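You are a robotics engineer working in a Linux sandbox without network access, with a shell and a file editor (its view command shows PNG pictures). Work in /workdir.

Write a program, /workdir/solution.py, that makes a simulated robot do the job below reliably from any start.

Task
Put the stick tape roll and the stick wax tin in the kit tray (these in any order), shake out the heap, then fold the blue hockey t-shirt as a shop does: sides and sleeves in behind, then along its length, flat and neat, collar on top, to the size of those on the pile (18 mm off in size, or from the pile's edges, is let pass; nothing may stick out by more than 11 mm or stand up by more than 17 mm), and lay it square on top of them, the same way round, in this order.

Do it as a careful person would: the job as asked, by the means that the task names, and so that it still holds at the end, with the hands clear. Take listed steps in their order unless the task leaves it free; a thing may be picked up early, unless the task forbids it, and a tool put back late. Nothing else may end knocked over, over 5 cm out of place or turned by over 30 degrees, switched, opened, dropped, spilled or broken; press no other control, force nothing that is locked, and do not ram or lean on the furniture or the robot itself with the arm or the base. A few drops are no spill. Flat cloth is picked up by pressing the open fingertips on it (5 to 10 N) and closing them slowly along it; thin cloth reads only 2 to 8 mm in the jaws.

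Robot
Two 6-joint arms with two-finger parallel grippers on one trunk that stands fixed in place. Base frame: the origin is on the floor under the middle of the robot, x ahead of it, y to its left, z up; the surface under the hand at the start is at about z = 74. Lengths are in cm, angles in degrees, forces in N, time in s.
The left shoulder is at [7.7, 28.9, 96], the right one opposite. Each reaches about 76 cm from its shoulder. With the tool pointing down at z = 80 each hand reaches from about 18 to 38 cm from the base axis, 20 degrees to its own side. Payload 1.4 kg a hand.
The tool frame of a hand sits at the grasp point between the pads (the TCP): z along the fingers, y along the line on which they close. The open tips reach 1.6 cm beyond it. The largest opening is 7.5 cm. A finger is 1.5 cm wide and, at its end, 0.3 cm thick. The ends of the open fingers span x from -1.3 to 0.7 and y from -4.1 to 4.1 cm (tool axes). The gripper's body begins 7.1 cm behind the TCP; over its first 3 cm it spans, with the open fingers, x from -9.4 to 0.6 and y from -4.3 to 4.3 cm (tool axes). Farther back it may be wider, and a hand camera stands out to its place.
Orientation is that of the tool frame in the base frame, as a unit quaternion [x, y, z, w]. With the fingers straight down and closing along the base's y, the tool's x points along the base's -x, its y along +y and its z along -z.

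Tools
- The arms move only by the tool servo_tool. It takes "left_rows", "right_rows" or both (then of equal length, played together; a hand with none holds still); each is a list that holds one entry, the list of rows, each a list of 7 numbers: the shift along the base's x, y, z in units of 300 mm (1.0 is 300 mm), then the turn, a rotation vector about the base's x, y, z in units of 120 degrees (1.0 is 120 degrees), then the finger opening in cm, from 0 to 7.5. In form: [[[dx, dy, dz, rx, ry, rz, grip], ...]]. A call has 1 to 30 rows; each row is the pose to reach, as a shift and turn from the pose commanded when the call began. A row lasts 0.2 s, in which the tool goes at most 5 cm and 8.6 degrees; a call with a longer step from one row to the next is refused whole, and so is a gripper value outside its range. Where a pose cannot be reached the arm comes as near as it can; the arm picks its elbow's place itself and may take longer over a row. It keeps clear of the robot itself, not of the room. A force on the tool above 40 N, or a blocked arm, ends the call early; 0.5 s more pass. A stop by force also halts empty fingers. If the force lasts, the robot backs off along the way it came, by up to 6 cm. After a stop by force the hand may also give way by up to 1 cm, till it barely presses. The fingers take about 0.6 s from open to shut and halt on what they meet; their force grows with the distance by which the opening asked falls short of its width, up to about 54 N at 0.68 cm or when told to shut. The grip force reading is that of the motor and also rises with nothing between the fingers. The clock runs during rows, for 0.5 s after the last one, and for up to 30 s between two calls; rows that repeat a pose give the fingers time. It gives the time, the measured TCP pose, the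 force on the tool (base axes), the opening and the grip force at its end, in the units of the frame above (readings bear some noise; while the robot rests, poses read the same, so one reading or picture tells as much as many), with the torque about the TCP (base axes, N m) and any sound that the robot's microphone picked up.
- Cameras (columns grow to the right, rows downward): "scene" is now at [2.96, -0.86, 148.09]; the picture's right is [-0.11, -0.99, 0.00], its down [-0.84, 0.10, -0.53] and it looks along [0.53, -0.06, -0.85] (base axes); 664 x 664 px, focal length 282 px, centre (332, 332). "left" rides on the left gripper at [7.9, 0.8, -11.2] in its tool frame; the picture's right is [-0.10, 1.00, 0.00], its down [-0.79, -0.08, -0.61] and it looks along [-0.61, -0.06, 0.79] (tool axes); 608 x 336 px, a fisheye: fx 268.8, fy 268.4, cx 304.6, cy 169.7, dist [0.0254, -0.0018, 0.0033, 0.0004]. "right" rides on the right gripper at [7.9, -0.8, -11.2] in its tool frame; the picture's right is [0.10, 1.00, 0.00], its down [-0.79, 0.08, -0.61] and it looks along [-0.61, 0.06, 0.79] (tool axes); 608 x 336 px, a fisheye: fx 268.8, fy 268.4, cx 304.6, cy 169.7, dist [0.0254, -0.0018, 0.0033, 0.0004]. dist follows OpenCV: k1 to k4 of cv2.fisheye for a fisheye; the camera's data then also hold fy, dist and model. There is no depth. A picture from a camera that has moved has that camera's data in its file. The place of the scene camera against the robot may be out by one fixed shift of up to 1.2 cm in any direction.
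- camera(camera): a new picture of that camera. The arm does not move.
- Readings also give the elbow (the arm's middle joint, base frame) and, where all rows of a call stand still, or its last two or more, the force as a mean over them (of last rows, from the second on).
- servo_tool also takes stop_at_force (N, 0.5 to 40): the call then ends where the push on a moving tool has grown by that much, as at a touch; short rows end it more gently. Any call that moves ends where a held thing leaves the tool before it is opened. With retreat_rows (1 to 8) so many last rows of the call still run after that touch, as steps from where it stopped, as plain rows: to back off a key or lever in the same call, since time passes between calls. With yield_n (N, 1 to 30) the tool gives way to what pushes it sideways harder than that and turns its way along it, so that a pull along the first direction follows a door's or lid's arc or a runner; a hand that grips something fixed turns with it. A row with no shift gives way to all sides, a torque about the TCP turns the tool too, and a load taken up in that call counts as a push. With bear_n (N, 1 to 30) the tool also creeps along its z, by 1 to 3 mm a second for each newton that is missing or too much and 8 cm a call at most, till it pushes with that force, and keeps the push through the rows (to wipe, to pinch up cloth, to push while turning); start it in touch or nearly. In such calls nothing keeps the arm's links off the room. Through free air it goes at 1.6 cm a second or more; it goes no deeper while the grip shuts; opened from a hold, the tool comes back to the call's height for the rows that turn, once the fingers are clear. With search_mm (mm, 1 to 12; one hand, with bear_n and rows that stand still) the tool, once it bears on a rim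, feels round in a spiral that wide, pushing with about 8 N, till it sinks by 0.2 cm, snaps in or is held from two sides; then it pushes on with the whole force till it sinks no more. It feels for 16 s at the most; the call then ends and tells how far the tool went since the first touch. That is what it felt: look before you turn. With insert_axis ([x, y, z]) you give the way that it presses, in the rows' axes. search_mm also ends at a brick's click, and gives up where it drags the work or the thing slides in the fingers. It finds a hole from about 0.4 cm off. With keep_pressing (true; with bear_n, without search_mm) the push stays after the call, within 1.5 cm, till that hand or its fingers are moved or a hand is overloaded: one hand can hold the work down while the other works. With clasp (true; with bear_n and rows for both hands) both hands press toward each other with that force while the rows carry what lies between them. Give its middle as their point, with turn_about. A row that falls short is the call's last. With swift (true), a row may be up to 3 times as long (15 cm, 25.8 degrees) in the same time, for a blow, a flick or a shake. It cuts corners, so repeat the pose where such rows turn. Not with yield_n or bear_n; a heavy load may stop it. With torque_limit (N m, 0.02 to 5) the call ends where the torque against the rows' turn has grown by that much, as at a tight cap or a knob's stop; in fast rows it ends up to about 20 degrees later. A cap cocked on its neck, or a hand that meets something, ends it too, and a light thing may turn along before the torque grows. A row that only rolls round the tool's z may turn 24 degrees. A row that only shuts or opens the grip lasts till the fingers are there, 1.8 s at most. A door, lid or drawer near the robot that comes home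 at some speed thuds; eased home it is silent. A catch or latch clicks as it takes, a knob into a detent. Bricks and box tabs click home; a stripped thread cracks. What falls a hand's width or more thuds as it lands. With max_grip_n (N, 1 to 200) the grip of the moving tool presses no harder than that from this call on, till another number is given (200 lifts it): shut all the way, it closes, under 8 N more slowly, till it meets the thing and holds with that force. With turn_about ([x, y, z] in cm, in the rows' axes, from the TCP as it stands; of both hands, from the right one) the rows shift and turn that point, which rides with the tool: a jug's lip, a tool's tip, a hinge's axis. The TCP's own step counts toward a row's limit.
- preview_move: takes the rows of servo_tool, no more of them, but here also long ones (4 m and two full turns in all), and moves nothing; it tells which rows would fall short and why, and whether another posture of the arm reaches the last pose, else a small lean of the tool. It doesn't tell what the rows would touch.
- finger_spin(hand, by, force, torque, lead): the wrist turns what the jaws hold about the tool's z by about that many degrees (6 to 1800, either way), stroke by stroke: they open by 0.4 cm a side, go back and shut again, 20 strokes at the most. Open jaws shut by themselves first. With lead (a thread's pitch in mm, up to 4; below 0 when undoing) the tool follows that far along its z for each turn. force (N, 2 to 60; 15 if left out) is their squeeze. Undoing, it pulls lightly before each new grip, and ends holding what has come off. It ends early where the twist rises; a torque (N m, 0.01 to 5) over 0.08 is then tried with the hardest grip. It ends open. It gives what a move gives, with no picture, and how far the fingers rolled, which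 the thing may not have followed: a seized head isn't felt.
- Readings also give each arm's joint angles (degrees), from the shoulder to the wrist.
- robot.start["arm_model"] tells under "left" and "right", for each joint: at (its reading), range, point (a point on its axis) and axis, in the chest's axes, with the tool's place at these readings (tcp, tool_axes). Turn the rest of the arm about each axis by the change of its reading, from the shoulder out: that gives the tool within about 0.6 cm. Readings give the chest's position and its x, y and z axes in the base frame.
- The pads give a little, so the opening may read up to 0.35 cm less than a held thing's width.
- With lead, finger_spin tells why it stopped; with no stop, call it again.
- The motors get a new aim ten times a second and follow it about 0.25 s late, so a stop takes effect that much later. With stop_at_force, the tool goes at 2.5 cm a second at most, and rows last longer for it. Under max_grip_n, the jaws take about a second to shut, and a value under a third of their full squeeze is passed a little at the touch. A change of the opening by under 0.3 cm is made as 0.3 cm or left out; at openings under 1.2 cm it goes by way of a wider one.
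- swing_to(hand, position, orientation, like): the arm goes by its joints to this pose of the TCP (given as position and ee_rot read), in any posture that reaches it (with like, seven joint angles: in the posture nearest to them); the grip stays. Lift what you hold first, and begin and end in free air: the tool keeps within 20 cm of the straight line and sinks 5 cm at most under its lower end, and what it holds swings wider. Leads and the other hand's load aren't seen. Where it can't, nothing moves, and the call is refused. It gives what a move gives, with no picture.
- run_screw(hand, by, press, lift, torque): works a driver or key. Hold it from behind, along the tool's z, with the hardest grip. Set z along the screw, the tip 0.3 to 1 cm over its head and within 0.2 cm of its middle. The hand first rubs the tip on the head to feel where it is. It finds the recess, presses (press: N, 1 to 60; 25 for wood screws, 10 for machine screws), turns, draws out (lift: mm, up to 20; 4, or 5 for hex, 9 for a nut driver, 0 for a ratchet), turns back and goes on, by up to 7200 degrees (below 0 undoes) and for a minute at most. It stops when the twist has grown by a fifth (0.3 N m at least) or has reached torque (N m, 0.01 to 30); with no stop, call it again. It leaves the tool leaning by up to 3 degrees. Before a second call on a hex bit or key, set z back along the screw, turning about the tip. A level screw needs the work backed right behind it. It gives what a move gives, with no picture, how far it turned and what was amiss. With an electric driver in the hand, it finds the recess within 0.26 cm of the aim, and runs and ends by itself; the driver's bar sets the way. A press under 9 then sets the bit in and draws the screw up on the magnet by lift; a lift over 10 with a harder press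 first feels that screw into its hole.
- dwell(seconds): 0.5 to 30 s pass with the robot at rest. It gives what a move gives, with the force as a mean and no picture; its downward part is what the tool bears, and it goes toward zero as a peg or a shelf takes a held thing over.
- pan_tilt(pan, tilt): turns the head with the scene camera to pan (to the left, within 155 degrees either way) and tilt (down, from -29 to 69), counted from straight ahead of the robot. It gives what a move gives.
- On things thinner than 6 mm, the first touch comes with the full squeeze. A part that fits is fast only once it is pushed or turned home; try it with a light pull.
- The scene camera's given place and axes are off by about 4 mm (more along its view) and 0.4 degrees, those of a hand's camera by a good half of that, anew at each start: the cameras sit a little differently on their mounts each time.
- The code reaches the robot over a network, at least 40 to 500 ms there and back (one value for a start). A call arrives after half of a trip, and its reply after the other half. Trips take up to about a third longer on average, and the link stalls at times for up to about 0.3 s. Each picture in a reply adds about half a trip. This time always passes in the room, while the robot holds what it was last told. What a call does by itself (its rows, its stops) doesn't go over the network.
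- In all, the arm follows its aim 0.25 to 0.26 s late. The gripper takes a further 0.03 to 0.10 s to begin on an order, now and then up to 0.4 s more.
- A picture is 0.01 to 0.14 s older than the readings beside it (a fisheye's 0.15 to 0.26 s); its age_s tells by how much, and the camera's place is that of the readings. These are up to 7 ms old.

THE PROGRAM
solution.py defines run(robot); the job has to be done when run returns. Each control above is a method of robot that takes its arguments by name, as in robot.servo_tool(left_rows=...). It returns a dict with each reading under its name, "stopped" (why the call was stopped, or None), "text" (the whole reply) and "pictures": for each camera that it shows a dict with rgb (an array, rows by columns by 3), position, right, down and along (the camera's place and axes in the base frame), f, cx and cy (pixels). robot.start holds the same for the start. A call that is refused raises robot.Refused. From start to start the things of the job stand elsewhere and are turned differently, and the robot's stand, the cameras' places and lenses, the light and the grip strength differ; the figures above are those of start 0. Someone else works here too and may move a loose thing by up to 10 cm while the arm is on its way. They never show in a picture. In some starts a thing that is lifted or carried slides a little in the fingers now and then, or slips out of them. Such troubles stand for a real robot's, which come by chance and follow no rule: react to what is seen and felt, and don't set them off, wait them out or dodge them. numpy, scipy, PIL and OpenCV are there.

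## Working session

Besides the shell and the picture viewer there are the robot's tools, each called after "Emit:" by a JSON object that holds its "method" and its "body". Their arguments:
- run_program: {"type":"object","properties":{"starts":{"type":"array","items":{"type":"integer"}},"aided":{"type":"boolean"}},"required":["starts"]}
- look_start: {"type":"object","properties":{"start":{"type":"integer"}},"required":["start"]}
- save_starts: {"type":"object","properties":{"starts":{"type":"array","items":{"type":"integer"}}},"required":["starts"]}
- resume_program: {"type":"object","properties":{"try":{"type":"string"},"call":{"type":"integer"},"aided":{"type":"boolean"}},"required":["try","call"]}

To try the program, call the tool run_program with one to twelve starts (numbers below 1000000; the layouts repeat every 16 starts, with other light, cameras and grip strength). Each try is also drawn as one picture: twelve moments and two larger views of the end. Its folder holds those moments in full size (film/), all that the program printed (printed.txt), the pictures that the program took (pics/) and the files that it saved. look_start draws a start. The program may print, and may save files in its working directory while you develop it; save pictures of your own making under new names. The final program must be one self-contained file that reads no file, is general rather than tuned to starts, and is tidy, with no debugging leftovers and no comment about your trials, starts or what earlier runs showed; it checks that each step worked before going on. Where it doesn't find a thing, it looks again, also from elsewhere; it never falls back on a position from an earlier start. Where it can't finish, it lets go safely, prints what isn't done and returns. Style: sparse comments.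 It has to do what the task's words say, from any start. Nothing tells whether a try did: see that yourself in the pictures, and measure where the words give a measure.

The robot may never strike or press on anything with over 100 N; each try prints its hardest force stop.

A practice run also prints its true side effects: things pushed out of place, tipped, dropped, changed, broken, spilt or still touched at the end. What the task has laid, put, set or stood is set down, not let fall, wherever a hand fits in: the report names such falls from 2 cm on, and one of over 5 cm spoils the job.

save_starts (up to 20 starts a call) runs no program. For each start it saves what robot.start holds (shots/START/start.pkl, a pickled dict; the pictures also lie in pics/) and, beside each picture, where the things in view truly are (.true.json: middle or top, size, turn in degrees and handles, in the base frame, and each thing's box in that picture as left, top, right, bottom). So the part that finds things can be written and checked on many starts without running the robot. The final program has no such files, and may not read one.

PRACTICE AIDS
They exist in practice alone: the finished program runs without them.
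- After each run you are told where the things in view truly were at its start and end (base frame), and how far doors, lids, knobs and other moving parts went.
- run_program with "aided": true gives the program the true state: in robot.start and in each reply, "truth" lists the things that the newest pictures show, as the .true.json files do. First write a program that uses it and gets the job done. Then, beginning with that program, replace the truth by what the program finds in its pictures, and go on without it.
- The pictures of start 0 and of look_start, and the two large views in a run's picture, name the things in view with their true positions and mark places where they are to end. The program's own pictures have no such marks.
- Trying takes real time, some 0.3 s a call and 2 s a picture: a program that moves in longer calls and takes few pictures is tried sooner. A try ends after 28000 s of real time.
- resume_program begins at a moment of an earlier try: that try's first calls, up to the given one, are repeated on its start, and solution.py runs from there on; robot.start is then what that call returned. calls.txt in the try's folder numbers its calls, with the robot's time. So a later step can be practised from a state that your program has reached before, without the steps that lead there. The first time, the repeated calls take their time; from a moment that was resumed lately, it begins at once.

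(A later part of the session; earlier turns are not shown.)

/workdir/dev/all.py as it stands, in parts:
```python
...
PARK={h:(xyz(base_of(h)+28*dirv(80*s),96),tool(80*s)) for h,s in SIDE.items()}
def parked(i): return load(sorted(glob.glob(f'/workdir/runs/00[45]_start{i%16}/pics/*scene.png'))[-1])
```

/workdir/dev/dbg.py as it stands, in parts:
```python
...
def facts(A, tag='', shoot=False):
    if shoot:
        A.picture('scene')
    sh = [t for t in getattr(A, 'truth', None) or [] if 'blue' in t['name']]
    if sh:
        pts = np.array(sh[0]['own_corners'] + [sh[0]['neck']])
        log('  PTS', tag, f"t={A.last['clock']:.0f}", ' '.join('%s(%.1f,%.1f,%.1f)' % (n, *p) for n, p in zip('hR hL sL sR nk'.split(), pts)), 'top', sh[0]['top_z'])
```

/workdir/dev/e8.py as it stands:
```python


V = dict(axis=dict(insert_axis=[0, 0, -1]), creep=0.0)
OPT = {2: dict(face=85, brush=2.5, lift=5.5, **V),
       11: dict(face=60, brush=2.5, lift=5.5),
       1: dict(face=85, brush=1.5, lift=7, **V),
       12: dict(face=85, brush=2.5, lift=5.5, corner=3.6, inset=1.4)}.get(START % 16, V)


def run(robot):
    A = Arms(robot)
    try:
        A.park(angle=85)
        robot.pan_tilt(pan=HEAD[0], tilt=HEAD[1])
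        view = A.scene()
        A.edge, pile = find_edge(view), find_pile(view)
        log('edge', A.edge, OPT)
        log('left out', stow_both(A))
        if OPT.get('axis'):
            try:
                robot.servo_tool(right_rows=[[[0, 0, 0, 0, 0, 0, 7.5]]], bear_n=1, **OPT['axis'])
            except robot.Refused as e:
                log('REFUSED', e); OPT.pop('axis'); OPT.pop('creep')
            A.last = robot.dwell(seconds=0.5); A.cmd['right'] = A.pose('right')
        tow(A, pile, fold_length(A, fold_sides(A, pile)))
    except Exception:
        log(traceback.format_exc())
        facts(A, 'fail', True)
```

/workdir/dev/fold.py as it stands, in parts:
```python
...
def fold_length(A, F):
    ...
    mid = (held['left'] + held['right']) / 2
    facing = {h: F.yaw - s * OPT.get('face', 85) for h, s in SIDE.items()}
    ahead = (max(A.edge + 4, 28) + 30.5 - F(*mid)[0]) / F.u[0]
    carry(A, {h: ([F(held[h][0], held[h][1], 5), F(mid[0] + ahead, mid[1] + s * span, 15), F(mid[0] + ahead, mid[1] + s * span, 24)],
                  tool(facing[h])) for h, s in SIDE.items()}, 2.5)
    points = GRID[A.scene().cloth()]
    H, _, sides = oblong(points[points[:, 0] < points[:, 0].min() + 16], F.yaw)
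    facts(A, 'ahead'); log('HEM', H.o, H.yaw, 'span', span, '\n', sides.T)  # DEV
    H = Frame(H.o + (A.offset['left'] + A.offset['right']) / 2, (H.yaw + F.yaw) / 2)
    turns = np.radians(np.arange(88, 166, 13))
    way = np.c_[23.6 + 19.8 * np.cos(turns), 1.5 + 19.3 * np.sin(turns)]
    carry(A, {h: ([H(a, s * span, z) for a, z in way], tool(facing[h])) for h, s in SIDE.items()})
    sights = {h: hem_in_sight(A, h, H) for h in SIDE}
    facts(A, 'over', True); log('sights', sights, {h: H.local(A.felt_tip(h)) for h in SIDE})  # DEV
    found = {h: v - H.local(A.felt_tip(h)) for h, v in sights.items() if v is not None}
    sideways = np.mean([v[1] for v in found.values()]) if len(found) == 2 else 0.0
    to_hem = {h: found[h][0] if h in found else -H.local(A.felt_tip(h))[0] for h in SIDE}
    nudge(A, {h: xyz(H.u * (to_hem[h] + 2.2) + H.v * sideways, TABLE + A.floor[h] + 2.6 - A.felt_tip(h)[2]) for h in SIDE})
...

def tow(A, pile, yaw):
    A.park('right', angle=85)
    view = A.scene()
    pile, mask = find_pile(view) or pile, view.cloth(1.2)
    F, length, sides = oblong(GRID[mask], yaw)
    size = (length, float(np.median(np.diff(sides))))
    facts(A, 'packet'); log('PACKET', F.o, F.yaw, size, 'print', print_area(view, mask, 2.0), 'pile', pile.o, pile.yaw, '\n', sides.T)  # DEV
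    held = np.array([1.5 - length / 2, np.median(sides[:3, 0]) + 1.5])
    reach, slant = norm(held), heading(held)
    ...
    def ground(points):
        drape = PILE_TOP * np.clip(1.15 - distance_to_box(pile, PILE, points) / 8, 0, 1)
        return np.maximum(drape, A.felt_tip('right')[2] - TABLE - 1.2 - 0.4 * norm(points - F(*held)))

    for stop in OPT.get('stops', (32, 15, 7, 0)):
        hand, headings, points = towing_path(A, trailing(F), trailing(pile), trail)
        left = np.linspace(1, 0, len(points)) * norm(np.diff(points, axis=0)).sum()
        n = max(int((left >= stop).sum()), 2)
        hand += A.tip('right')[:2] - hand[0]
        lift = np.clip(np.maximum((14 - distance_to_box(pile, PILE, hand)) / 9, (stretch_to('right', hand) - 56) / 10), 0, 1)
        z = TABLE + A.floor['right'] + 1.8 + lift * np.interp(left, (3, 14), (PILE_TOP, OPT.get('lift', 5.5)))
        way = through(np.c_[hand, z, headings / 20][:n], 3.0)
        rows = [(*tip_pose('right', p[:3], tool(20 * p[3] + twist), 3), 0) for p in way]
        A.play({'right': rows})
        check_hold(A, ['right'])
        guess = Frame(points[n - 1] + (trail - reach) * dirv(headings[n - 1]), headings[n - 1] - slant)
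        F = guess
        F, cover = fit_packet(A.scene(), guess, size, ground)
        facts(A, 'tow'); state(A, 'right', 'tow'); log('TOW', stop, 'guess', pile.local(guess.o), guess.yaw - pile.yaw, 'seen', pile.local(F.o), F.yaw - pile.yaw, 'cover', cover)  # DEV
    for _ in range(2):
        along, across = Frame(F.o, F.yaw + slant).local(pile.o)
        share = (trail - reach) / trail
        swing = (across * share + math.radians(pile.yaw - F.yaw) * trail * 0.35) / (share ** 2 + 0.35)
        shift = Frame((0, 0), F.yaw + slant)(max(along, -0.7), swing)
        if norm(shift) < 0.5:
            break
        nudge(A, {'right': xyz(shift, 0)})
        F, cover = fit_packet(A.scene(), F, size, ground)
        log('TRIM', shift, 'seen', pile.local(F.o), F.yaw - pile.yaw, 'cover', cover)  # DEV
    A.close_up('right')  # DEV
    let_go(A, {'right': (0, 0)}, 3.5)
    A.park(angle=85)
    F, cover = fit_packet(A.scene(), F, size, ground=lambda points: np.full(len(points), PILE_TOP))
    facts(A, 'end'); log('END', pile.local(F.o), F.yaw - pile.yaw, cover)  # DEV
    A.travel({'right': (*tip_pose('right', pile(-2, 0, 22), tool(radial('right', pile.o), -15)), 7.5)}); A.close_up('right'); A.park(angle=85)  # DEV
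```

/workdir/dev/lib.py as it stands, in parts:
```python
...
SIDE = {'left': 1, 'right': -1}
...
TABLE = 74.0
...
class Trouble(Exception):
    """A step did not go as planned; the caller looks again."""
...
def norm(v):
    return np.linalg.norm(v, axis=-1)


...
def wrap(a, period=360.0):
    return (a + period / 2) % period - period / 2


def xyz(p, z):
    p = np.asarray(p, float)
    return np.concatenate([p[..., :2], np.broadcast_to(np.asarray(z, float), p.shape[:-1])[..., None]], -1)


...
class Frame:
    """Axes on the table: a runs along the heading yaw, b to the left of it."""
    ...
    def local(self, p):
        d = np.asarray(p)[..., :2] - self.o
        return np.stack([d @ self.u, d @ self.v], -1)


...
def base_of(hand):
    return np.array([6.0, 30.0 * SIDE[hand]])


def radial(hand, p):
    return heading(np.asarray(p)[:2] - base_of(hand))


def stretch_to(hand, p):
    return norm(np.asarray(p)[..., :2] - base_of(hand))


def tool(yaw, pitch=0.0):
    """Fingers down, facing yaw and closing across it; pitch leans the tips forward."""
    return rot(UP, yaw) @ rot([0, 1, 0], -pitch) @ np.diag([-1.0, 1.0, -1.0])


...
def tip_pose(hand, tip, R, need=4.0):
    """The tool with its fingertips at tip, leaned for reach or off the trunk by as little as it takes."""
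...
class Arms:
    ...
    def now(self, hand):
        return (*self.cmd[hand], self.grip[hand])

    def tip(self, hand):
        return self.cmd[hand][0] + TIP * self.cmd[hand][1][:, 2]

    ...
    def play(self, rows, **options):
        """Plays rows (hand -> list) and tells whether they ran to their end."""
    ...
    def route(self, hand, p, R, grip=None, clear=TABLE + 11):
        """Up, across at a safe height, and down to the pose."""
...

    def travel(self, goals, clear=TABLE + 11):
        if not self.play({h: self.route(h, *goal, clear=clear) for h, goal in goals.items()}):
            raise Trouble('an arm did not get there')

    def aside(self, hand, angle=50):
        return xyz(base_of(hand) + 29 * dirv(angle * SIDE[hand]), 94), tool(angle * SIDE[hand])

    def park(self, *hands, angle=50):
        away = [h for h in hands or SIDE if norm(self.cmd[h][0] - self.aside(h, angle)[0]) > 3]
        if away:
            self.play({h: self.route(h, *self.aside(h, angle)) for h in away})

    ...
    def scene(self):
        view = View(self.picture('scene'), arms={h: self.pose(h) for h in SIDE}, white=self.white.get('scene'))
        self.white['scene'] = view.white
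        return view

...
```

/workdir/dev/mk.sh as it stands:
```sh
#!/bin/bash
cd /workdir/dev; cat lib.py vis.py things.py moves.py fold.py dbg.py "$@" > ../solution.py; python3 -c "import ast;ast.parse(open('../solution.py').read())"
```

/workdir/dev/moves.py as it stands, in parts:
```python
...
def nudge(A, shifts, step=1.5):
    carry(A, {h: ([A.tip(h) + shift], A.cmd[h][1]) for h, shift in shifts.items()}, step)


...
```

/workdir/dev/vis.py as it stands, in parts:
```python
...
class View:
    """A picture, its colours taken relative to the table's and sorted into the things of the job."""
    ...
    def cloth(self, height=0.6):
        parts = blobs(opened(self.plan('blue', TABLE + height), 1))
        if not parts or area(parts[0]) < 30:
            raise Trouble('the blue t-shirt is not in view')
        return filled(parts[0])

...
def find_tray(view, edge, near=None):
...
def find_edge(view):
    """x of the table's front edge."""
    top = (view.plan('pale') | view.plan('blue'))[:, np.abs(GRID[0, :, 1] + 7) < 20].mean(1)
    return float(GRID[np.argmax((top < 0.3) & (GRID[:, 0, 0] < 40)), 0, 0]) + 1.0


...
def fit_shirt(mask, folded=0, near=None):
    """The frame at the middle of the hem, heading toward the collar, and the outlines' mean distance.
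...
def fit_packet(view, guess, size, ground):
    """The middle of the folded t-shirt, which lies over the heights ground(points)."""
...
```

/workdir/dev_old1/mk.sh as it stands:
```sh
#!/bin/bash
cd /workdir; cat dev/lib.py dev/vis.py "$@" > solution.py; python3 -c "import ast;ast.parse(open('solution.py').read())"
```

```bash
cd /workdir; cat dev/mock.py; cat dev/lg.sh; cat dev/show.py; cat dev/util.py; cat dev/all.py
```

```text
"""Rough stand-in: one-layer PBD cloth without self contact, drawn into synthetic pictures."""
exec(open('/workdir/dev/all.py').read().replace("__name__='lib'","_main=__name__; __name__='lib'"))
import pickle, runpy, shutil
from matplotlib_free import inside_poly
class Refused(Exception): pass
H=2.0
def mesh():
    rim=through([*SHIRT,SHIRT[0]],0.1); idx={}; P=[]; tris=[]; quads=[]
    def pt(i,j):
        if (i,j) not in idx:
            p=np.array([i*H,j*H*1.014])
            if not inside_poly(p,SHIRT): p=rim[norm(rim-p).argmin()]
            idx[i,j]=len(P); P.append(p)
        return idx[i,j]
    for i in range(26):
        for j in range(-15,15):
            if inside_poly(np.array([(i+.5)*H,(j+.5)*H*1.014]),SHIRT):
                q=[pt(i,j),pt(i+1,j),pt(i+1,j+1),pt(i,j+1)]; quads.append(q); tris+=[q[:3],[q[0],q[2],q[3]]]
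    E={}
    for q in quads:
        for k in range(4): E[tuple(sorted((q[k],q[(k+1)%4])))]=(1,0.6)
        E[tuple(sorted((q[0],q[2])))]=(0.6,0.1); E[tuple(sorted((q[1],q[3])))]=(0.6,0.1)
    for (i,j),k in idx.items():
        for o in ((i+2,j),(i,j+2)):
            if o in idx and ((i+o[0])//2,(j+o[1])//2) in idx: E[k,idx[o]]=(0.5,0.002)
    P=np.array(P); cols=[]
    for (a,b),k in E.items():
        for used,l in cols:
            if a not in used and b not in used: break
        else: used,l=set(),[]; cols.append((used,l))
        used|={a,b}; l.append((a,b,norm(P[a]-P[b]),*k))
    return P,np.array(tris),[(c[:,0].astype(int),c[:,1].astype(int),c[:,2],c[:,3]/2,c[:,4]/2) for c in (np.array(l) for _,l in cols)]
UV,TRI,COLS=mesh()
tc=UV[TRI].mean(1); PRINT=((abs(tc[:,0]-37.5)<1.6)&(abs(tc[:,1])<6))|((abs(tc[:,0]-32)<4)&(abs(tc[:,1])<1.5))
MARK=[norm(UV-p).argmin() for p in ((0,-18.25),(0,18.25),(38.6,27.4),(38.6,-27.4),(48.4,0))]
class Mock:
    Refused=Refused
    def __init__(s,i):
        s.rng=np.random.default_rng(i); s.start=pickle.load(open(f'/workdir/shots/{i%16}/start.pkl','rb')); s.t=0; s.n=0
        s.st={h:[np.array(s.start[h+'_position']),Rot.from_quat(s.start[h+'_ee_rot']).as_matrix(),7.5] for h in SIDE}
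        s.cam=parked(i); V=View(s.cam,arms=PARK); s.E=find_edge(V)-1; s.pile=find_pile(V); s.tray=find_tray(V,s.E)
        m=V.cloth(0.4); F,r=fit_shirt(m); s.hold={}; s.force={h:0 for h in SIDE}
        s.shift=np.r_[s.rng.normal(0,0.6,2),0]
        s.X=F(*UV.T,0.2); s.V=0*s.X; s.order=np.zeros(len(UV)); s.awake=0
        if r>1:
            c=GRID[m].mean(0); X=np.c_[UV-[25,0],0*UV[:,0]]@Rot.random(random_state=i).as_matrix().T
            s.X=X*0.0+xyz(c,TABLE+30)+X; k=s.rng.integers(len(UV)); s.hold['x']=([k],np.zeros((1,3)))
            for z in [*[135]*8,*np.linspace(135,76,25)]: s.awake=2; s.step({'x':xyz(c+s.rng.normal(0,1.2,2),z)})
            del s.hold['x']; s.awake=4
            for _ in range(4): s.step({})
    def step(s,tips):
        if s.hold: s.awake=3
        if s.awake<=0: return
        s.awake-=1; N=50; dt=0.2/N; X,V=s.X,s.V
        goals=[(np.array(ix),X[ix].copy(),tips[h]+off) for h,(ix,off) in s.hold.items()]
        w=np.ones(len(X))
        for ix,_,_ in goals: w[ix]=0
        W=[(w[a]/np.maximum(w[a]+w[b],1)*2,w[b]/np.maximum(w[a]+w[b],1)*2) for a,b,*_ in COLS]
        for k in range(N):
            V[:,2]-=500*dt; X0=X; X=X+V*dt
            for ix,a,b in goals: X[ix]=a+(b-a)*(k+1)/N
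            for (a,b,L,ks,kc),(wa,wb) in zip(COLS,W):
                d=X[b]-X[a]; n=np.sqrt((d*d).sum(1))+1e-9; e=1-L/n; e*=np.where(e>0,ks,kc)
                X[a]+=d*(e*wa)[:,None]; X[b]-=d*(e*wb)[:,None]
            l=np.abs(s.pile.local(X)); g=TABLE+0.2+PILE_TOP*np.clip(np.minimum(PILE[0]/2+1-l[:,0],PILE[1]/2+1-l[:,1])/1.0,0,1)
            pen=np.where((X[:,0]>s.E)&(X0[:,2]>TABLE-0.5),g-X[:,2],0).clip(0)*w
            X[:,2]+=pen; d=X[:,:2]-X0[:,:2]; X[:,:2]-=d*np.minimum(1,0.45*np.minimum(pen,0.05)/(norm(d)+1e-9))[:,None]
            side=(X[:,0]>s.E)&(X0[:,2]<=TABLE-0.5)&(X[:,2]<TABLE)&(X[:,2]>TABLE-4); X[side,0]=s.E
            X[:,2]=X[:,2].clip(0); V=(X-X0)/dt*0.97; V[:,2]=np.where(pen>0.05,0,V[:,2])
        s.X,s.V=X,V; up=X[:,2]>g+1.2; s.order[up]=s.t+X[up,2]*0.01
    def rep(s,stopped=None):
        X=s.X.round(1); r={'stopped':stopped,'clock':s.t,'pictures':{},'text':'','truth':[dict(name='blue',own_corners=X[MARK[:4]].tolist(),neck=X[MARK[4]].tolist(),top_z=X[:,2].max())]}
        for h,(p,R,g) in s.st.items():
            r[h+'_position']=p.round(2).tolist(); r[h+'_ee_rot']=Rot.from_matrix(R).as_quat().tolist(); r[h+'_width']=g if g>0 else 0.3*(h in s.hold); r[h+'_ft_force']=[0,0,s.force[h]]; r[h+'_grasp_force']=50 if g==0 else 0
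        return r
    def servo_tool(s,**k):
        hs=[h for h in SIDE if h+'_rows' in k]; n=len(k[hs[0]+'_rows'][0]); assert 1<=n<=30; m=3 if k.get('swift') else 1
        base={h:list(s.st[h]) for h in hs}
        for h in hs:
            s.force[h]=k.get('bear_n',0)
            if k.get('bear_n',0)>1:
                p,R,_=base[h]; tip=p+TIP*R[:,2]; z=TABLE+0.3+PILE_TOP*(distance_to_box(s.pile,PILE,tip)==0); s.st[h][0]=base[h][0]=p+(-UP*(tip[2]-z) if 'insert_axis' in k else R[:,2]*(tip[2]-z)/-R[2,2])
        for j in range(n):
            for h in hs:
                r=k[h+'_rows'][0][j]; p0,R0,_=base[h]; pp,RR,g=s.st[h]
                p=p0+np.array(r[:3])*30; R=Rot.from_rotvec(np.radians(np.array(r[3:6])*120)).as_matrix()@R0
                assert norm(p-pp)<=5*m and np.degrees(norm(turn_between(RR,R)))<=8.6*m
                q=ik(h,p,R)[0]; dq=np.abs(q-ik(h,pp,RR)[0]).max()
                if margin(h,p,R)<-1 or dq>35*m: print(f'  t={s.t:.0f} {h} row {j}/{n} margin {margin(h,p,R):.1f} p',p,'q',q.round(),'dq',round(dq))
                cam=p+R@CAMERA
                if cam[0]>s.E and cam[2]<TABLE+2.5+3.5*(distance_to_box(s.tray,TRAY,cam)<2)+4*(distance_to_box(s.pile,PILE,cam)<2): print(f'  t={s.t:.0f} {h} camera low',cam)
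                s.st[h]=[p,R,r[6]]; tip=pp+TIP*RR[:,2]
                if r[6]==0 and g>0:
                    d=(s.X-tip)@RR; ix=np.where((abs(d[:,0])<1.3)&(abs(d[:,1])<2.0)&(abs(s.X[:,2]-tip[2])<3))[0]
                    if len(ix): s.hold[h]=(ix,(s.X[ix]-tip)*[0.6,0.6,0])
                elif r[6]>0 and 'bear_n' in k and norm((p-pp)[:2])>0.2 and h not in s.hold:
                    ix=np.arange(len(s.X)) if len(hs)==1 else np.where(norm((s.X-tip)[:,:2])<6)[0]; s.hold[h]=(ix,s.X[ix]-tip)
                elif r[6]>0 and 'bear_n' not in k: s.hold.pop(h,None)
            gap=gap_between(*[s.st[h] for h in SIDE])
            if gap<1: print(f'  t={s.t:.0f} arms gap {gap:.1f}',*[s.st[h][0] for h in SIDE])
            s.t+=0.2; s.step({h:p+TIP*R[:,2] for h,(p,R,g) in s.st.items()})
            if 'stop_at_force' in k and len(s.hold)==2:
                a,b=(s.hold[h][0] for h in SIDE)
                if norm(s.X[a].mean(0)-s.X[b].mean(0))>1.04*norm(UV[a][:,None]-UV[b]).min()+1: return s.rep('force')
        for _ in range(3): s.t+=0.2; s.step({h:p+TIP*R[:,2] for h,(p,R,g) in s.st.items()})
        return s.rep()
    def dwell(s,seconds): s.t+=seconds; return s.rep()
    def pan_tilt(s,**k): return s.rep()
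    def camera(s,camera):
        if camera=='scene': pic=dict(s.cam); true=dict(pic,position=pic['position']+s.shift)
        else:
            p,R,g=s.st[camera]; pic=dict(s.start['pictures'][camera]); p0,R0=hand_pose(pic,camera)
            pic.update({k:R@R0.T@pic[k] for k in ('right','down','along')},position=p+R@R0.T@(pic['position']-p0)); true=pic
        V=View.__new__(View); V.pic=true; img=np.full(pic['rgb'].shape,(70,55,45),np.uint8)
        def poly(P,c,step=None):
            P=through([*P,P[0]],step) if step else P
            cv2.fillPoly(img,[np.round(V.pixel(P)*8).astype(np.int32)],c,cv2.LINE_8,3)
        poly(np.array([(s.E,70,74),(110,70,74),(110,-120,74),(s.E,-120,74.)]),(200,200,196),2)
        for F,size,hs,c in ((s.tray,TRAY,(0,3.5),(220,190,30)),(s.pile,PILE,(0,2),(110,110,115)),(s.pile,PILE,(2.5,3.8),(160,35,35))): img[V.covered(box_corners(F,size,hs))]=c
        for a,size in ((4,(3,12)),(-2,(9,3))): img[V.covered(box_corners(Frame(s.pile(a,0),s.pile.yaw),size,(4.1,4.1)))]=230
        T=s.X[TRI]; nrm=np.cross(T[:,1]-T[:,0],T[:,2]-T[:,0]); front=(nrm*(true['position']-T[:,0])).sum(1)<0; o=s.order[TRI].mean(1)
        rank=o.argsort().argsort()/len(o); px=np.round(V.pixel(T)*8).astype(np.int32)
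        for i in np.argsort(o+1e3*np.maximum(T[:,:,2].mean(1)-80,0)):
            if T[i,0,2]>TABLE-0.5 or T[i,0,0]<s.E: cv2.fillConvexPoly(img,px[i],(225,225,225) if front[i] and PRINT[i] else tuple(int(c*(0.85+0.25*front[i]+0.1*rank[i])) for c in (60,100,170)),cv2.LINE_8,3)
        img[V.behind_arms({h:s.st[h][:2] for h in SIDE}) if camera=='scene' else grown(V.behind_fingers(*s.st[camera])&(V.covered(np.array([p+R@v for v in ((-15,-9,2),(-15,9,2),(2,-9,2),(2,9,2),(-9,-9,-9),(-9,9,-9))]))),-3)]=60
        pic['rgb']=img; s.n+=1; f=f'pics/{s.n:03d}_{camera}'
        Image.fromarray(img).save(f+'.png'); json.dump({k:(v.tolist() if isinstance(v,np.ndarray) else v) for k,v in pic.items() if k!='rgb'},open(f+'.json','w'))
        r=s.rep(); r['pictures']={camera:pic}; return r
if _main=='__main__':
    for i in map(int,sys.argv[1:]):
        d=f'/workdir/runs/mock_start{i}'; shutil.rmtree(d,True); os.makedirs(d+'/pics'); os.chdir(d)
        g=runpy.run_path('/workdir/solution.py'); G=g['run'].__globals__; m=Mock(i)
        def things(A): A.tray=find_tray(A.scene(),A.edge); return []
        G['stow_both']=things; t=time.time(); g['run'](m); print('start',i,'time',round(m.t),'real',round(time.time()-t))
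#!/bin/bash
# dev/lg.sh RUN pattern starts...
r=$1; pat=$2; shift; shift
for s in "$@"; do echo "== $s $(grep real= /workdir/runs/${r}_start$s/log.txt | tail -1 | grep -oE 't=[0-9.]+ real=[0-9]+')"; grep -E "$pat" /workdir/runs/${r}_start$s/log.txt | sed -E 's/pos \[.*\] cmd.*F/F/; s/ +/ /g; s/([0-9]\.[0-9]{2})[0-9]+/\1/g; s/out of reach, approached as far as the arm can//' | cut -c1-${W:-140}; done
import sys
exec(open('/workdir/dev/all.py').read())
from util import *
import os
cols=int(sys.argv[1]); ims=[];labs=[]
box=eval(os.environ.get('BOX','(15,85,-65,15)')); res=float(os.environ.get('RES',0.25)); skip=int(os.environ.get('SKIP',1)); only=os.environ.get('ONLY','')
w=int((box[3]-box[2])/res)
for d in sys.argv[2:]:
    fs=[f for f in sorted(glob.glob(d+'/pics/*.png')) if '/000_' not in f and only in f.split('/')[-1]][skip:] if os.path.isdir(d) else [d]
    if 'PICK' in os.environ: fs=[fs[i] for i in eval(os.environ['PICK']) if -len(fs)<=i<len(fs)]
    for f in fs:
        p=load(f)
        if 'scene' in f and 'RAW' in os.environ:
            x0,y0,x1,y1=eval(os.environ['RAW']); im=cv2.resize(p['rgb'][y0:y1,x0:x1],(w,w*(y1-y0)//(x1-x0)),interpolation=cv2.INTER_CUBIC)
        else:
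            im=plan_view(p,z=float(os.environ.get('Z',74.3)),box=box,res=res) if 'scene' in f else cv2.resize(p['rgb'],(w,w*336//608),interpolation=cv2.INTER_AREA)
        ims.append(im); labs.append(f.split('start')[-1].split('/')[0]+' '+f.split('/')[-1][:-4])
    while os.path.isdir(d) and len(ims)%cols and 'FLOW' not in os.environ: ims.append(np.zeros((2,2,3),np.uint8)); labs.append('')
sheet(ims,cols,'/workdir/v/a.png',labs)
import json, glob, sys, numpy as np, cv2
from PIL import Image
def load(path):
    d=json.load(open(path.replace('.png','.json')))
    d={k:(np.array(v) if isinstance(v,list) else v) for k,v in d.items()}
    d['rgb']=np.array(Image.open(path).convert('RGB'))
    return d
def sheet(ims, cols, path, labels=None, scale=1):
    h=max(i.shape[0] for i in ims); w=max(i.shape[1] for i in ims)
    rows=(len(ims)+cols-1)//cols
    W=np.zeros((rows*h,cols*w,3),np.uint8)
    for k,i in enumerate(ims):
        i=np.ascontiguousarray(i).copy()
        if i.ndim==2: i=np.dstack([i]*3)
        if labels: cv2.putText(i,str(labels[k]),(4,16),0,0.55,(255,0,255),2)
        W[k//cols*h:k//cols*h+i.shape[0],k%cols*w:k%cols*w+i.shape[1]]=i
    if scale!=1: W=cv2.resize(W,None,fx=scale,fy=scale,interpolation=cv2.INTER_AREA if scale<1 else cv2.INTER_CUBIC)
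    Image.fromarray(W).save(path)
import os,sys
sys.path.insert(0,'/workdir/dev')
from util import *
__name__='lib'
for _f in os.environ.get('MODS','lib vis dbg').split():
    exec(compile(open(f'/workdir/dev/{_f}.py').read(),_f+'.py','exec'))
def hand_pose(pic,side):
    """tool pose from the camera's"""
    s=1 if side=='left' else -1
    C=np.array([[-0.10*s,1,0],[-0.79,-0.08*s,-0.61],[-0.61,-0.06*s,0.79]]).T
    U,_,V=np.linalg.svd(C); C=U@V
    R=np.stack([pic['right'],pic['down'],pic['along']],1)@C.T
    return pic['position']-R@np.array([7.9,0.8*s,-11.2]),R
def truth0(i):
    return {t['name']:t for t in json.load(open(f'/workdir/shots/{i%16}/pics/000_scene.true.json'))['things']}
def plan_view(pic, z=TABLE, box=(10, 100, -105, 55), res=0.2):
    xs = np.arange(box[1], box[0], -res); ys = np.arange(box[3], box[2], -res)
    P = np.stack(np.broadcast_arrays(xs[:, None], ys[None, :], np.float64(z)), -1)
    V=View.__new__(View); V.pic=pic
    uv = V.pixel(P).astype(np.float32)
    return cv2.remap(pic['rgb'], uv[..., 0], uv[..., 1], cv2.INTER_CUBIC)
np.set_printoptions(precision=1,suppress=True,linewidth=180)
PARK={h:(xyz(base_of(h)+28*dirv(80*s),96),tool(80*s)) for h,s in SIDE.items()}
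def parked(i): return load(sorted(glob.glob(f'/workdir/runs/00[45]_start{i%16}/pics/*scene.png'))[-1])
```

```bash
cd /workdir; ls runs; ls shots | head -50; sed -n 1,243p dev_old1/e6.py
```

```text
002_start1
003_start1
004_start0
004_start1
004_start2
004_start3
004_start4
004_start5
004_start6
004_start7
005_start10
005_start11
005_start12
005_start13
005_start14
005_start15
005_start8
005_start9
006_start2
006_start3
006_start4
006_start9
007_start1
007_start11
007_start15
007_start2
007_start4
007_start9
008_start0
008_start1
008_start10
008_start11
008_start13
008_start15
008_start18
008_start2
008_start3
008_start5
008_start6
008_start8
009_start1
009_start11
009_start18
009_start2
009_start27
009_start8
010_start2
010_start3
010_start4
011_start1
011_start11
011_start12
011_start2
mock_start1
mock_start11
mock_start12
mock_start15
mock_start2
mock_start3
mock_start4
mock_start7
mock_start9
0
1
10
11
12
13
14
15
2
3
4
5
6
7
8
9


def fold_sides(A):
    oc = corners(A)[:, :2]
    hem = (oc[0] + oc[1]) / 2
    F = Frame(hem, heading(oc[4] - hem))
    h = 'right'
    for s in (-1, 1):
        grab(A, {h: (F(33, s * 23), F.yaw + s * 10)}, opening=3.5)
        t = tip_of(A, h)
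        A.play({h: trace(A, h, arch(t, F(36, s * (22.0 - 23), t[2] + 1.2), 8.5), 2 * F.yaw - yaw_of(A.cmd[h][1]))})
        release(A, [h])
    for s in (-1, 1):
        held(A, 'sides')
        c = corners(A)[(s + 1) // 2, :2]
        if s * F.local(c)[1] > 7:
            grab(A, {h: (c + 1.5 * F.u - s * 0.8 * F.v, F.yaw)}, opening=3.5)
            t = tip_of(A, h)
            A.play({h: trace(A, h, arch(t, F(1.2, s * 4.0, t[2] + 1), 0.35 * abs(F.local(c)[1] - s * 4), 8))})
            release(A, [h])
    A.park()
    return oblong(blue_points(A, held(A, 'strip')), F.yaw)


def dubins_tow(T0, th0, T1, th1, r=12.0, step=2.5):
    """Right turn, straight, right turn for the trailing point; yields point and heading."""
    c0, c1 = T0 + r * dirv(th0 - 90), T1 + r * dirv(th1 - 90)
    mid = heading(c1 - c0)
    out = []
    if th0 < mid:
        c0 = T0 + r * dirv(th0 + 90)
        d = np.linalg.norm(c1 - c0)
        mid = heading(c1 - c0) + math.degrees(math.asin(min(1, 2 * r / d)))
        out += [(c0 + r * dirv(a - 90), a) for a in np.linspace(th0, mid, int(abs(th0 - mid) / 7) + 2)]
    else:
        out += [(c0 + r * dirv(a + 90), a) for a in np.linspace(th0, mid, int(abs(th0 - mid) / 7) + 2)]
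    a, b = out[-1][0], c1 + r * dirv(mid + 90)
    out += [(p, mid) for p in straight(a, b, int(np.linalg.norm(b - a) / step) + 1)]
    if abs(mid - th1) > 1:
        out += [(c1 + r * dirv(a + 90), a) for a in np.linspace(mid, th1, int(abs(th1 - mid) / 7) + 2)][1:]
    return out[1:]


def tow(A, yaw, edge_first):
    """yaw: where the collar points now, unwrapped so that the turn to the pile's is clockwise"""
    F, L, w = oblong(blue_points(A, held(A, 'packet'), TABLE + 1.2), yaw)
    W = np.median(w)
    centre = F(L / 2, 0)
    arm = np.array([0, -W / 2 + 1.0]) if edge_first else np.array([-L / 2 + 1.4, -W / 2 + 1.4])
    d = np.linalg.norm(arm)
    ell = d + 77 / d
    psi, pc = PSI[START % 16], np.array(PILE[START % 16])
    th0, th1 = F.yaw + heading(arm), psi + heading(arm)
    pin = centre + d * dirv(th0)
    h = 'right'
    f = th0 + (90 if edge_first else 0)
    f = min((f, f + 180), key=lambda f: abs(wrap(f - radial(h, pin) - (30 if th0 - th1 > 90 else 0))))
    pitch = next(p for p in range(0, 40, 5) if margin(h, xyz(pin, 77), tool(f, p)) > 3 or p == 35)
    log('tow', pin, th0, th1, f, pitch)
    pinch(A, {h: (pin, tool(f, pitch))}, opening=5.5)
    path = dubins_tow(pin - ell * dirv(th0), th0, pc + (d - ell) * dirv(th1), th1)
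    P = Frame(pc, psi)
    rows = []
    for T, th in path:
        p = T + ell * dirv(th)
        gap = np.linalg.norm(np.maximum(np.abs(P.local(p)) - [12.5, 11], 0))
        z = TABLE + 1.5 + (7.5 if edge_first else 5.0) * np.clip((14 - gap) / 9, 0, 1)
        rows.append((*tip_pose(h, xyz(p, z), tool(f + th - th0), 3), 0))
    for k, part in enumerate(np.array_split(np.arange(len(rows)), 4)):
        A.play({h: [rows[i] for i in part]})
        held(A, 'tow')
    glide(A, {h: ([xyz(p, TABLE + 5)], None)}, step=1.5)
    release(A, [h], 3.0)
    A.park()
    oblong(blue_points(A, held(A, 'end'), TABLE + 5), psi)


def length_a(A, F, L, w, low):
    E = A.edge
    spec = {h: (F(12, s * (w[2] / 2 - 1.2)), tool(F.yaw, 0)) for h, s in SIDE.items()}
    spec['left'] = (spec['left'][0], tool(F.yaw - 15, pinch_pose('left', spec['left'][0], F.yaw - 15, slack=0)[2]))
    pinch(A, spec, opening=4)
    G = Frame([59 - L, -9], 0)
    rel = {h: F.local(tip_of(A, h)) for h in SIDE}
    glide(A, {h: ([G(*rel[h], TABLE + 1)], yaw_of(A.cmd[h][1]) - F.yaw) for h in SIDE}, step=2.5)
    release(A, list(SIDE))
    A.park()
    V = held(A, 'moved')
    pts = blue_points(A, V)
    F, L2, w = oblong(pts[pts[:, 0] > E + 2], 0)
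    F = Frame(F(L2 - L, 0), F.yaw)
    grab(A, {h: (F(L - 2.0, s * (w[-1] / 2 - 1.3)), F.yaw) for h, s in SIDE.items()}, opening=4.5)
    b = {h: F.local(tip_of(A, h))[1] for h in SIDE}
    fwd = E + 1 - F.o[0]
    glide(A, {h: ([F(L - 2 + fwd * 0.5, b[h], TABLE + 6), F(L - 2 + fwd - 5, b[h], TABLE + 12)], None) for h in SIDE}, step=2.5)
    held(A, 'ahead')
    hem = F.local(corners(A)[:2].mean(0))[0]
    if low:
        way = [(hem + L - 16, 11), (hem + 22, 9), (hem + 8, 6), (hem + 1.8, 2.5)]
    else:
        way = [(hem + L / 2 + (L / 2 - 2) * math.cos(a), 2.5 + 19 * math.sin(a)) for a in np.radians(np.arange(45, 181, 15))]
    glide(A, {h: ([F(a, b[h], TABLE + z) for a, z in way], F.yaw) for h in SIDE}, step=3.5)
    release(A, list(SIDE))
    A.park()
    return F.yaw + 180


def length_b(A, F, L, w, page):
    spec = {}
    for h, s in SIDE.items():
        p = F(1.4, s * (w[0] / 2 - 1.5))
        pp = pinch_pose(h, p, F.yaw - 15 * (s > 0), slack=0)
        spec[h] = (p, tool(pp[1], pp[2]))
    pinch(A, spec, opening=4.5)
    b = {h: F.local(tip_of(A, h))[1] for h in SIDE}
    left = np.clip(-9 - F.o[1], 0, 12) * 1.3
    glide(A, {h: ([F(2, b[h] + left * 0.6, TABLE + 8), F(0, b[h] + left, TABLE + 18)], None) for h in SIDE}, step=2.5)
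    held(A, 'lifted')
    neck = corners(A)[4, :2]
    yaw = heading(neck - (tip_of(A, 'left') + tip_of(A, 'right'))[:2] / 2)
    F = Frame(neck - 48.4 * dirv(yaw), yaw)
    log('lifted', neck, yaw)
    way = [(24 + 22.3 * math.cos(a), 3 + 18 * math.sin(a)) for a in np.radians(np.arange(110, -1, -10))]
    glide(A, {h: ([F(a, b[h], TABLE + z) for a, z in way], F.yaw) for h in SIDE}, step=3.5)
    release(A, list(SIDE))
    A.park()
    F, L, w = oblong(blue_points(A, held(A, 'folded'), TABLE + 1.2), yaw)
    W = np.median(w)
    if page:
        spots = {'left': (1.4, -W / 2 + 1.4), 'right': (L - 1.8, -W / 2 + 1.4)}
        grab(A, {'left': (F(*spots['left']), F.yaw - 45), 'right': (F(*spots['right']), F.yaw + 20)}, opening=5.5)
        a = {h: F.local(tip_of(A, h))[0] for h in SIDE}
        way = [(-W / 2 + 3, 10), (-W / 2, 18), (-W / 2 - 7, W + 1), (-W / 2 - 2, W - 6), (W / 2 - 8, 6), (W / 2 - 3, 2)]
        glide(A, {h: ([F(a[h] - 3 * min(i, 2), bb, TABLE + z) for i, (bb, z) in enumerate(way)], None) for h in SIDE}, step=3)
        release(A, list(SIDE))
        A.park()
        return F.yaw
    grab(A, {h: (F(1.4, s * (W / 2 - 1.4)), F.yaw - 15 * (s > 0)) for h, s in SIDE.items()}, opening=5.5)
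    b = {h: F.local(tip_of(A, h))[1] for h in SIDE}
    G = Frame([A.edge + 2, -10], 0)
    glide(A, {h: ([F(4, b[h], TABLE + 12), F(6, b[h], TABLE + L + 2), G(0, b[h], TABLE + L + 2), G(20, b[h], TABLE + 6), G(28, b[h], TABLE + 2)], None) for h in SIDE}, step=3)
    release(A, list(SIDE))
    A.park()
    return 180


def side_hold(A):
    oc = corners(A)[:, :2]
    hem = (oc[0] + oc[1]) / 2
    F = Frame(hem, heading(oc[4] - hem))
    grab(A, {'left': (F(1.3, 17), F.yaw - 45), 'right': (F(36.3, 25.3), F.yaw + 20)})
    glide(A, {'left': ([np.array([34, 0, 100])], -45), 'right': ([np.array([50, -28, 105])], 0)})
    yc = -18
    L = stretch(A, 54, yc, 127, 30, 44, dz=7)
    held(A, 'side')
    F1 = 29
    yl, yr = yc + L / 2, yc - L / 2
    glide(A, {'left': ([np.array([66, yl, 121])], None), 'right': ([np.array([70, yr, 129])], None)})
    glide(A, {'left': ([np.array([F1 + 4, yl, 85]), np.array([F1 - 4, yl, 79])], -30),
              'right': ([np.array([F1 + 2, yr, 92]), np.array([F1 - 7, yr, 86])], 0)})
    held(A, 'laid')
    yl = yl + 0.3
    glide(A, {'left': ([np.array([F1, yl, 80.5]), np.array([F1 + 4, yl, 79]), np.array([F1 + 6.5, yl, 75.5])], -30),
              'right': ([np.array([F1, yr, 87]), np.array([F1 + 9, yr, 83]), np.array([F1 + 14.5, yr, 76])], 0)}, step=2.5)
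    release(A, list(SIDE))
    A.park()
    held(A, 'near fold')
    oc = corners(A)[:, :2]
    grab(A, {'left': (oc[0] + [-1.3, -1.3], -45), 'right': (oc[3] + [-3.3, 3.5], 0)})
    rows = {}
    for h in SIDE:
        t = tip_of(A, h)
        d = 6.3 if h == 'left' else 13.7
        rows[h] = trace(A, h, arch(t, t + [-2 * d, 0, 1.2], 0.7 * d))
    A.play(rows)
    release(A, list(SIDE))
    A.park()
    oblong(blue_points(A, held(A, 'strip')), -90)


def heap(A):
    E = A.edge
    V = A.scene()
    pile_y = GRID[blobs(V.plan('red', TABLE + 4))[0]][:, 1].max()
    pts = GRID[blobs(V.plan('blue', TABLE + 2))[0]]
    h = 'left' if START == 13 else 'right'
    c = pts.mean(0)
    p = pts[np.argmax(np.linalg.norm(pts - c, axis=1) - 2 * np.maximum(np.linalg.norm(pts - base_of(h), axis=1) - 52, 0))]
    d = unit(p - c)
    grab(A, {h: (p - 2.5 * d, heading(d))}, opening=5, z=TABLE + 1)
    for it in range(2):
        s = SIDE[h]
        o = 'left' if h == 'right' else 'right'
        top = np.array([E + 11, -s * 20.0 - 4, 134])
        t = tip_of(A, h)
        A.play({h: trace(A, h, through([t, xyz(0.5 * (t + top), 112), top]), radial(h, top)), o: A.travel_rows(o, *A.park_pose(o))})
        shake(A, [h])
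        end = np.array([E + 10, s * 34.0 - 4, 88])
        glide(A, {h: ([xyz(0.25 * top + 0.75 * end, 95), end], radial(h, end))})
        V = held(A, 'streak')
        pts = GRID[blobs(V.plan('blue', TABLE + 0.5))[0]]
        pts = pts[(pts[:, 0] > E) & (s * (pts[:, 1] - end[1]) < -8)]
        tail = pts[np.argmax(np.linalg.norm(pts - end[:2], axis=1))]
        d = unit(tail - pts[np.linalg.norm(pts - tail, axis=1) < 5].mean(0))
        log('tail', tail, d)
        grab(A, {o: (tail - 1.8 * d, heading(-d))}, opening=4)
        if it < 1:
            A.play({h: [(*A.cmd[h], 5.0)]})
            h = o
    yc = float(np.clip(pile_y + 25, -22, -16))
    L = stretch(A, 52, yc, 118, 44, 64)
    held(A, 'both')
    glide(A, {h: ([np.array([68, yc + s * L / 2, 112]), np.array([E + 8, yc + s * L / 2, 81]), np.array([E + 3, yc + s * L / 2, 76])], 0) for h, s in SIDE.items()})
    release(A, list(SIDE))
    A.park()
    held(A, 'diag')


def run(robot):
    A = Arms(robot)
    A.park()
    A.last = robot.pan_tilt(pan=-18, tilt=55)
    V = A.scene()
    A.edge = find_edge(V)
    A.off = np.zeros(2)
    try:
        if shirt_truth(A)['lies_open'] < 0.9:
            return heap(A)
        pts = blue_points(A, V, TABLE + 0.3)
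        oc = corners(A)[:, :2]
        hem = (oc[0] + oc[1]) / 2
        A.off = hem + 24.82 * unit(oc[4] - hem) - pts.mean(0)
        log('off', A.off)
        if START % 16 == 1:
            return side_hold(A)
        F, L, w = fold_sides(A)
        if START in (2, 11):
            tow(A, length_a(A, F, L, w, START == 2), START == 11)
        else:
            tow(A, length_b(A, F, L, w, START == 18), START == 18)
    except Exception:
        import traceback
        log(traceback.format_exc())
```

```bash
cd /workdir; python3 - <<'E'
import re
p='dev/lib.py'; s=open(p).read()
old=s[s.index("    def travel(self, goals"):s.index("    def aside(")]
new='''    def together(self, ways):
        """Plays the hands' rows, holding one back for as long as it takes to keep the arms apart."""
        def delayed(rows):
            late = {h: [self.now(h)] * max(rows * SIDE[h], 0) + ways[h] for h in SIDE}
            n = max(map(len, late.values()))
            return {h: way + way[-1:] * (n - len(way)) for h, way in late.items()}

        def worth(rows):
            return min(3.0, *map(gap_between, *delayed(rows).values())) - 0.01 * abs(rows)

        return self.play(delayed(max(range(-20, 21, 4), key=worth)) if len(ways) == 2 else ways)

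    def travel(self, goals, clear=TABLE + 11):
        if not self.together({h: self.route(h, *goal, clear=clear) for h, goal in goals.items()}):
            raise Trouble('an arm did not get there')

'''
s=s.replace(old,new)
s=s.replace("            self.play({h: self.route(h, *self.aside(h, angle)) for h in away})","            self.together({h: self.route(h, *self.aside(h, angle)) for h in away})")
open(p,'w').write(s)

p='dev/fold.py'; s=open(p).read()
s=s.replace("""        hand += A.tip('right')[:2] - hand[0]
""","""        hand += A.tip('right')[:2] - hand[0]
        hand = base_of('right') + (hand - base_of('right')) * np.minimum(1, 71 / stretch_to('right', hand))[:, None]
""")
s=s.replace("""        rows = [(*tip_pose('right', p[:3], tool(20 * p[3] + twist), 3), 0) for p in way]
""","""        rows = [(*tip_pose('right', p[:3], facing_within('right', p, 20 * p[3] + twist), 3), 0) for p in way]
""")
s=s.replace("""        F, cover = fit_packet(A.scene(), guess, size, ground)
        facts(A, 'tow')""","""        F, cover = fit_packet(A.scene(), guess, size, ground)
        if cover < 0.6 or abs(F.yaw - guess.yaw) > 35:
            F = guess
        facts(A, 'tow')""")
s=s.replace("""        if norm(shift) < 0.5:
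            break
        nudge(A, {'right': xyz(shift, 0)})""","""        if norm(shift) < 0.5 or cover < 0.6:
            break
        nudge(A, {'right': xyz(shift * min(1, 4 / norm(shift)), 0)})""")
s=s.replace('''def tow(A, pile, yaw):''','''def facing_within(hand, p, yaw):
    return tool(radial(hand, p) + np.clip(wrap(yaw - radial(hand, p)), -108, 108))


def tow(A, pile, yaw):''')
open(p,'w').write(s)
E
dev/mk.sh e8.py; time python3 dev/mock.py 1 2 2>&1 | tail -60; W=200 dev/lg.sh mock '!|Error|Trouble|REFUSED|room|place|FIT|STRIP|HEM|PACKET' 1 2
```

```text
  t=135 right camera low [ 46.2 -76.1  80. ]
  t=136 right camera low [ 46.2 -76.1  80. ]
  t=136 right camera low [ 46.2 -76.1  80.1]
  t=136 right camera low [ 46.2 -76.1  80.4]
start 1 time 145 real 12
start 2 time 136 real 11
== 1 t=134.5 real=11
FIT 0 [ 26.6 -29.1] 0.0 0.16
room [0. 3.] 8.05 0.9
FIT 0 [ 26.6 -26.1] 0.0 0.16
FIT 1 [ 26.7 -26.1] 0.0 0.15
place [31. -7.] -14 (np.float64(22.0), np.float64(17.45))
FIT 1 [31.6 -7.6] -12.0 0.21
STRIP [31.7 -7.4] -12.9 48.34 pull 22.0 
STRIP [27.7 -6. ] -14.73 30.45 
HEM [27.1 -5.5] -45.45 span 9.96 
PACKET [ 45.5 -13.7] 160.32 (np.float64(20.10), 24.29) print 41.31 pile [ 46. -72.6] 26.57 
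== 2 t=127.5 real=11
FIT 0 [ 22.3 -17.4] 0.0 0.16
room [0. 0.] 0.0 0.0
FIT 1 [ 22.3 -17.4] 0.0 0.14
place [25. -3.] 0 (np.float64(13.0), np.float64(2.6))
FIT 1 [24.6 -2.6] -1.5 0.31
STRIP [24.9 -1.6] -2.9 48.56 pull 13.0 
STRIP [23. -1.9] -2.09 36.95 
HEM [26.4 -2.4] -2.77 span 8.84 
PACKET [48. -4.1] 172.51 (np.float64(21.95), 21.70) print 50.75 pile [ 43.3 -65. ] 16.7 
real	0m23.470s
user	0m23.236s
sys	0m0.416s
```

```bash
cd /workdir; python3 - <<'E'
p='dev/fold.py'; s=open(p).read()
s=s.replace("""    H = Frame(H.o + (A.offset['left'] + A.offset['right']) / 2, (H.yaw + F.yaw) / 2)
""","""    if abs(H.yaw - F.yaw) > 12:
        H = Frame(F(np.percentile(F.local(points)[:, 0], 1), mid[1]), F.yaw)
    H = Frame(H.o + (A.offset['left'] + A.offset['right']) / 2, (H.yaw + F.yaw) / 2)
""")
open(p,'w').write(s)
E
dev/mk.sh e8.py; time python3 dev/mock.py 1 11 12 2>&1 | tail -30; python3 - <<'E'
import sys
exec(open('/workdir/dev/all.py').read())
for i in range(16):
    V=View(parked(i),arms=PARK); E=find_edge(V); t=find_tray(V,E); F,r=fit_shirt(V.cloth(0.4))
    print(i,'E',round(E,1),'tray',t.o,round(t.yaw),'shirt',F.o,round(F.yaw),round(r,2))
E
```

```text
start 1 time 142 real 11
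start 11 time 133 real 12
  t=68 arms gap 0.3 [ 27.7 -15.   78.9] [ 60.4 -14.   80.1]
start 12 time 142 real 12
0 E 29.0 tray [61.3  3.1] 13 shirt [ 23.8 -13.6] -10 14.24
1 E 24.0 tray [61.5 11.3] 28 shirt [ 27.1 -28.6] 0 0.24
2 E 19.2 tray [46.2 19.6] -18 shirt [ 22.6 -17.7] 0 0.23
3 E 23.8 tray [60.2 15.4] 32 shirt [ 28.5 -22.8] -1 0.21
4 E 23.5 tray [53.9 18. ] -14 shirt [ 25.9 -17.1] -2 0.27
5 E 29.2 tray [70.3  4. ] -30 shirt [ 70.4 -15.3] -155 14.04
6 E 28.2 tray [64.7 15. ] 10 shirt [26.7 -6.9] -30 13.73
7 E 24.5 tray [58.1 26.6] -30 shirt [ 26.8 -11.5] -2 0.22
8 E 28.0 tray [62.6 13.6] -39 shirt [ 22.5 -17.5] 2 13.91
9 E 23.5 tray [59.9 26.3] -22 shirt [ 25.9 -15.1] -4 0.2
10 E 23.2 tray [50.  2.] -5 shirt [45.7  3.1] -96 13.92
11 E 23.5 tray [56.5 17.4] -17 shirt [ 25.3 -21.3] -2 0.24
12 E 23.0 tray [48.6 12.4] 4 shirt [ 25.9 -16.7] -2 0.2
13 E 27.8 tray [66.8 11.3] 27 shirt [ 25.2 -28.1] 26 13.78
14 E 28.2 tray [61.6  7.8] -14 shirt [ 62.  -44.6] 126 13.78
15 E 19.0 tray [44.2 10.8] 4 shirt [ 18.9 -32. ] -2 0.26
real	0m34.997s
user	0m34.698s
sys	0m0.581s
```

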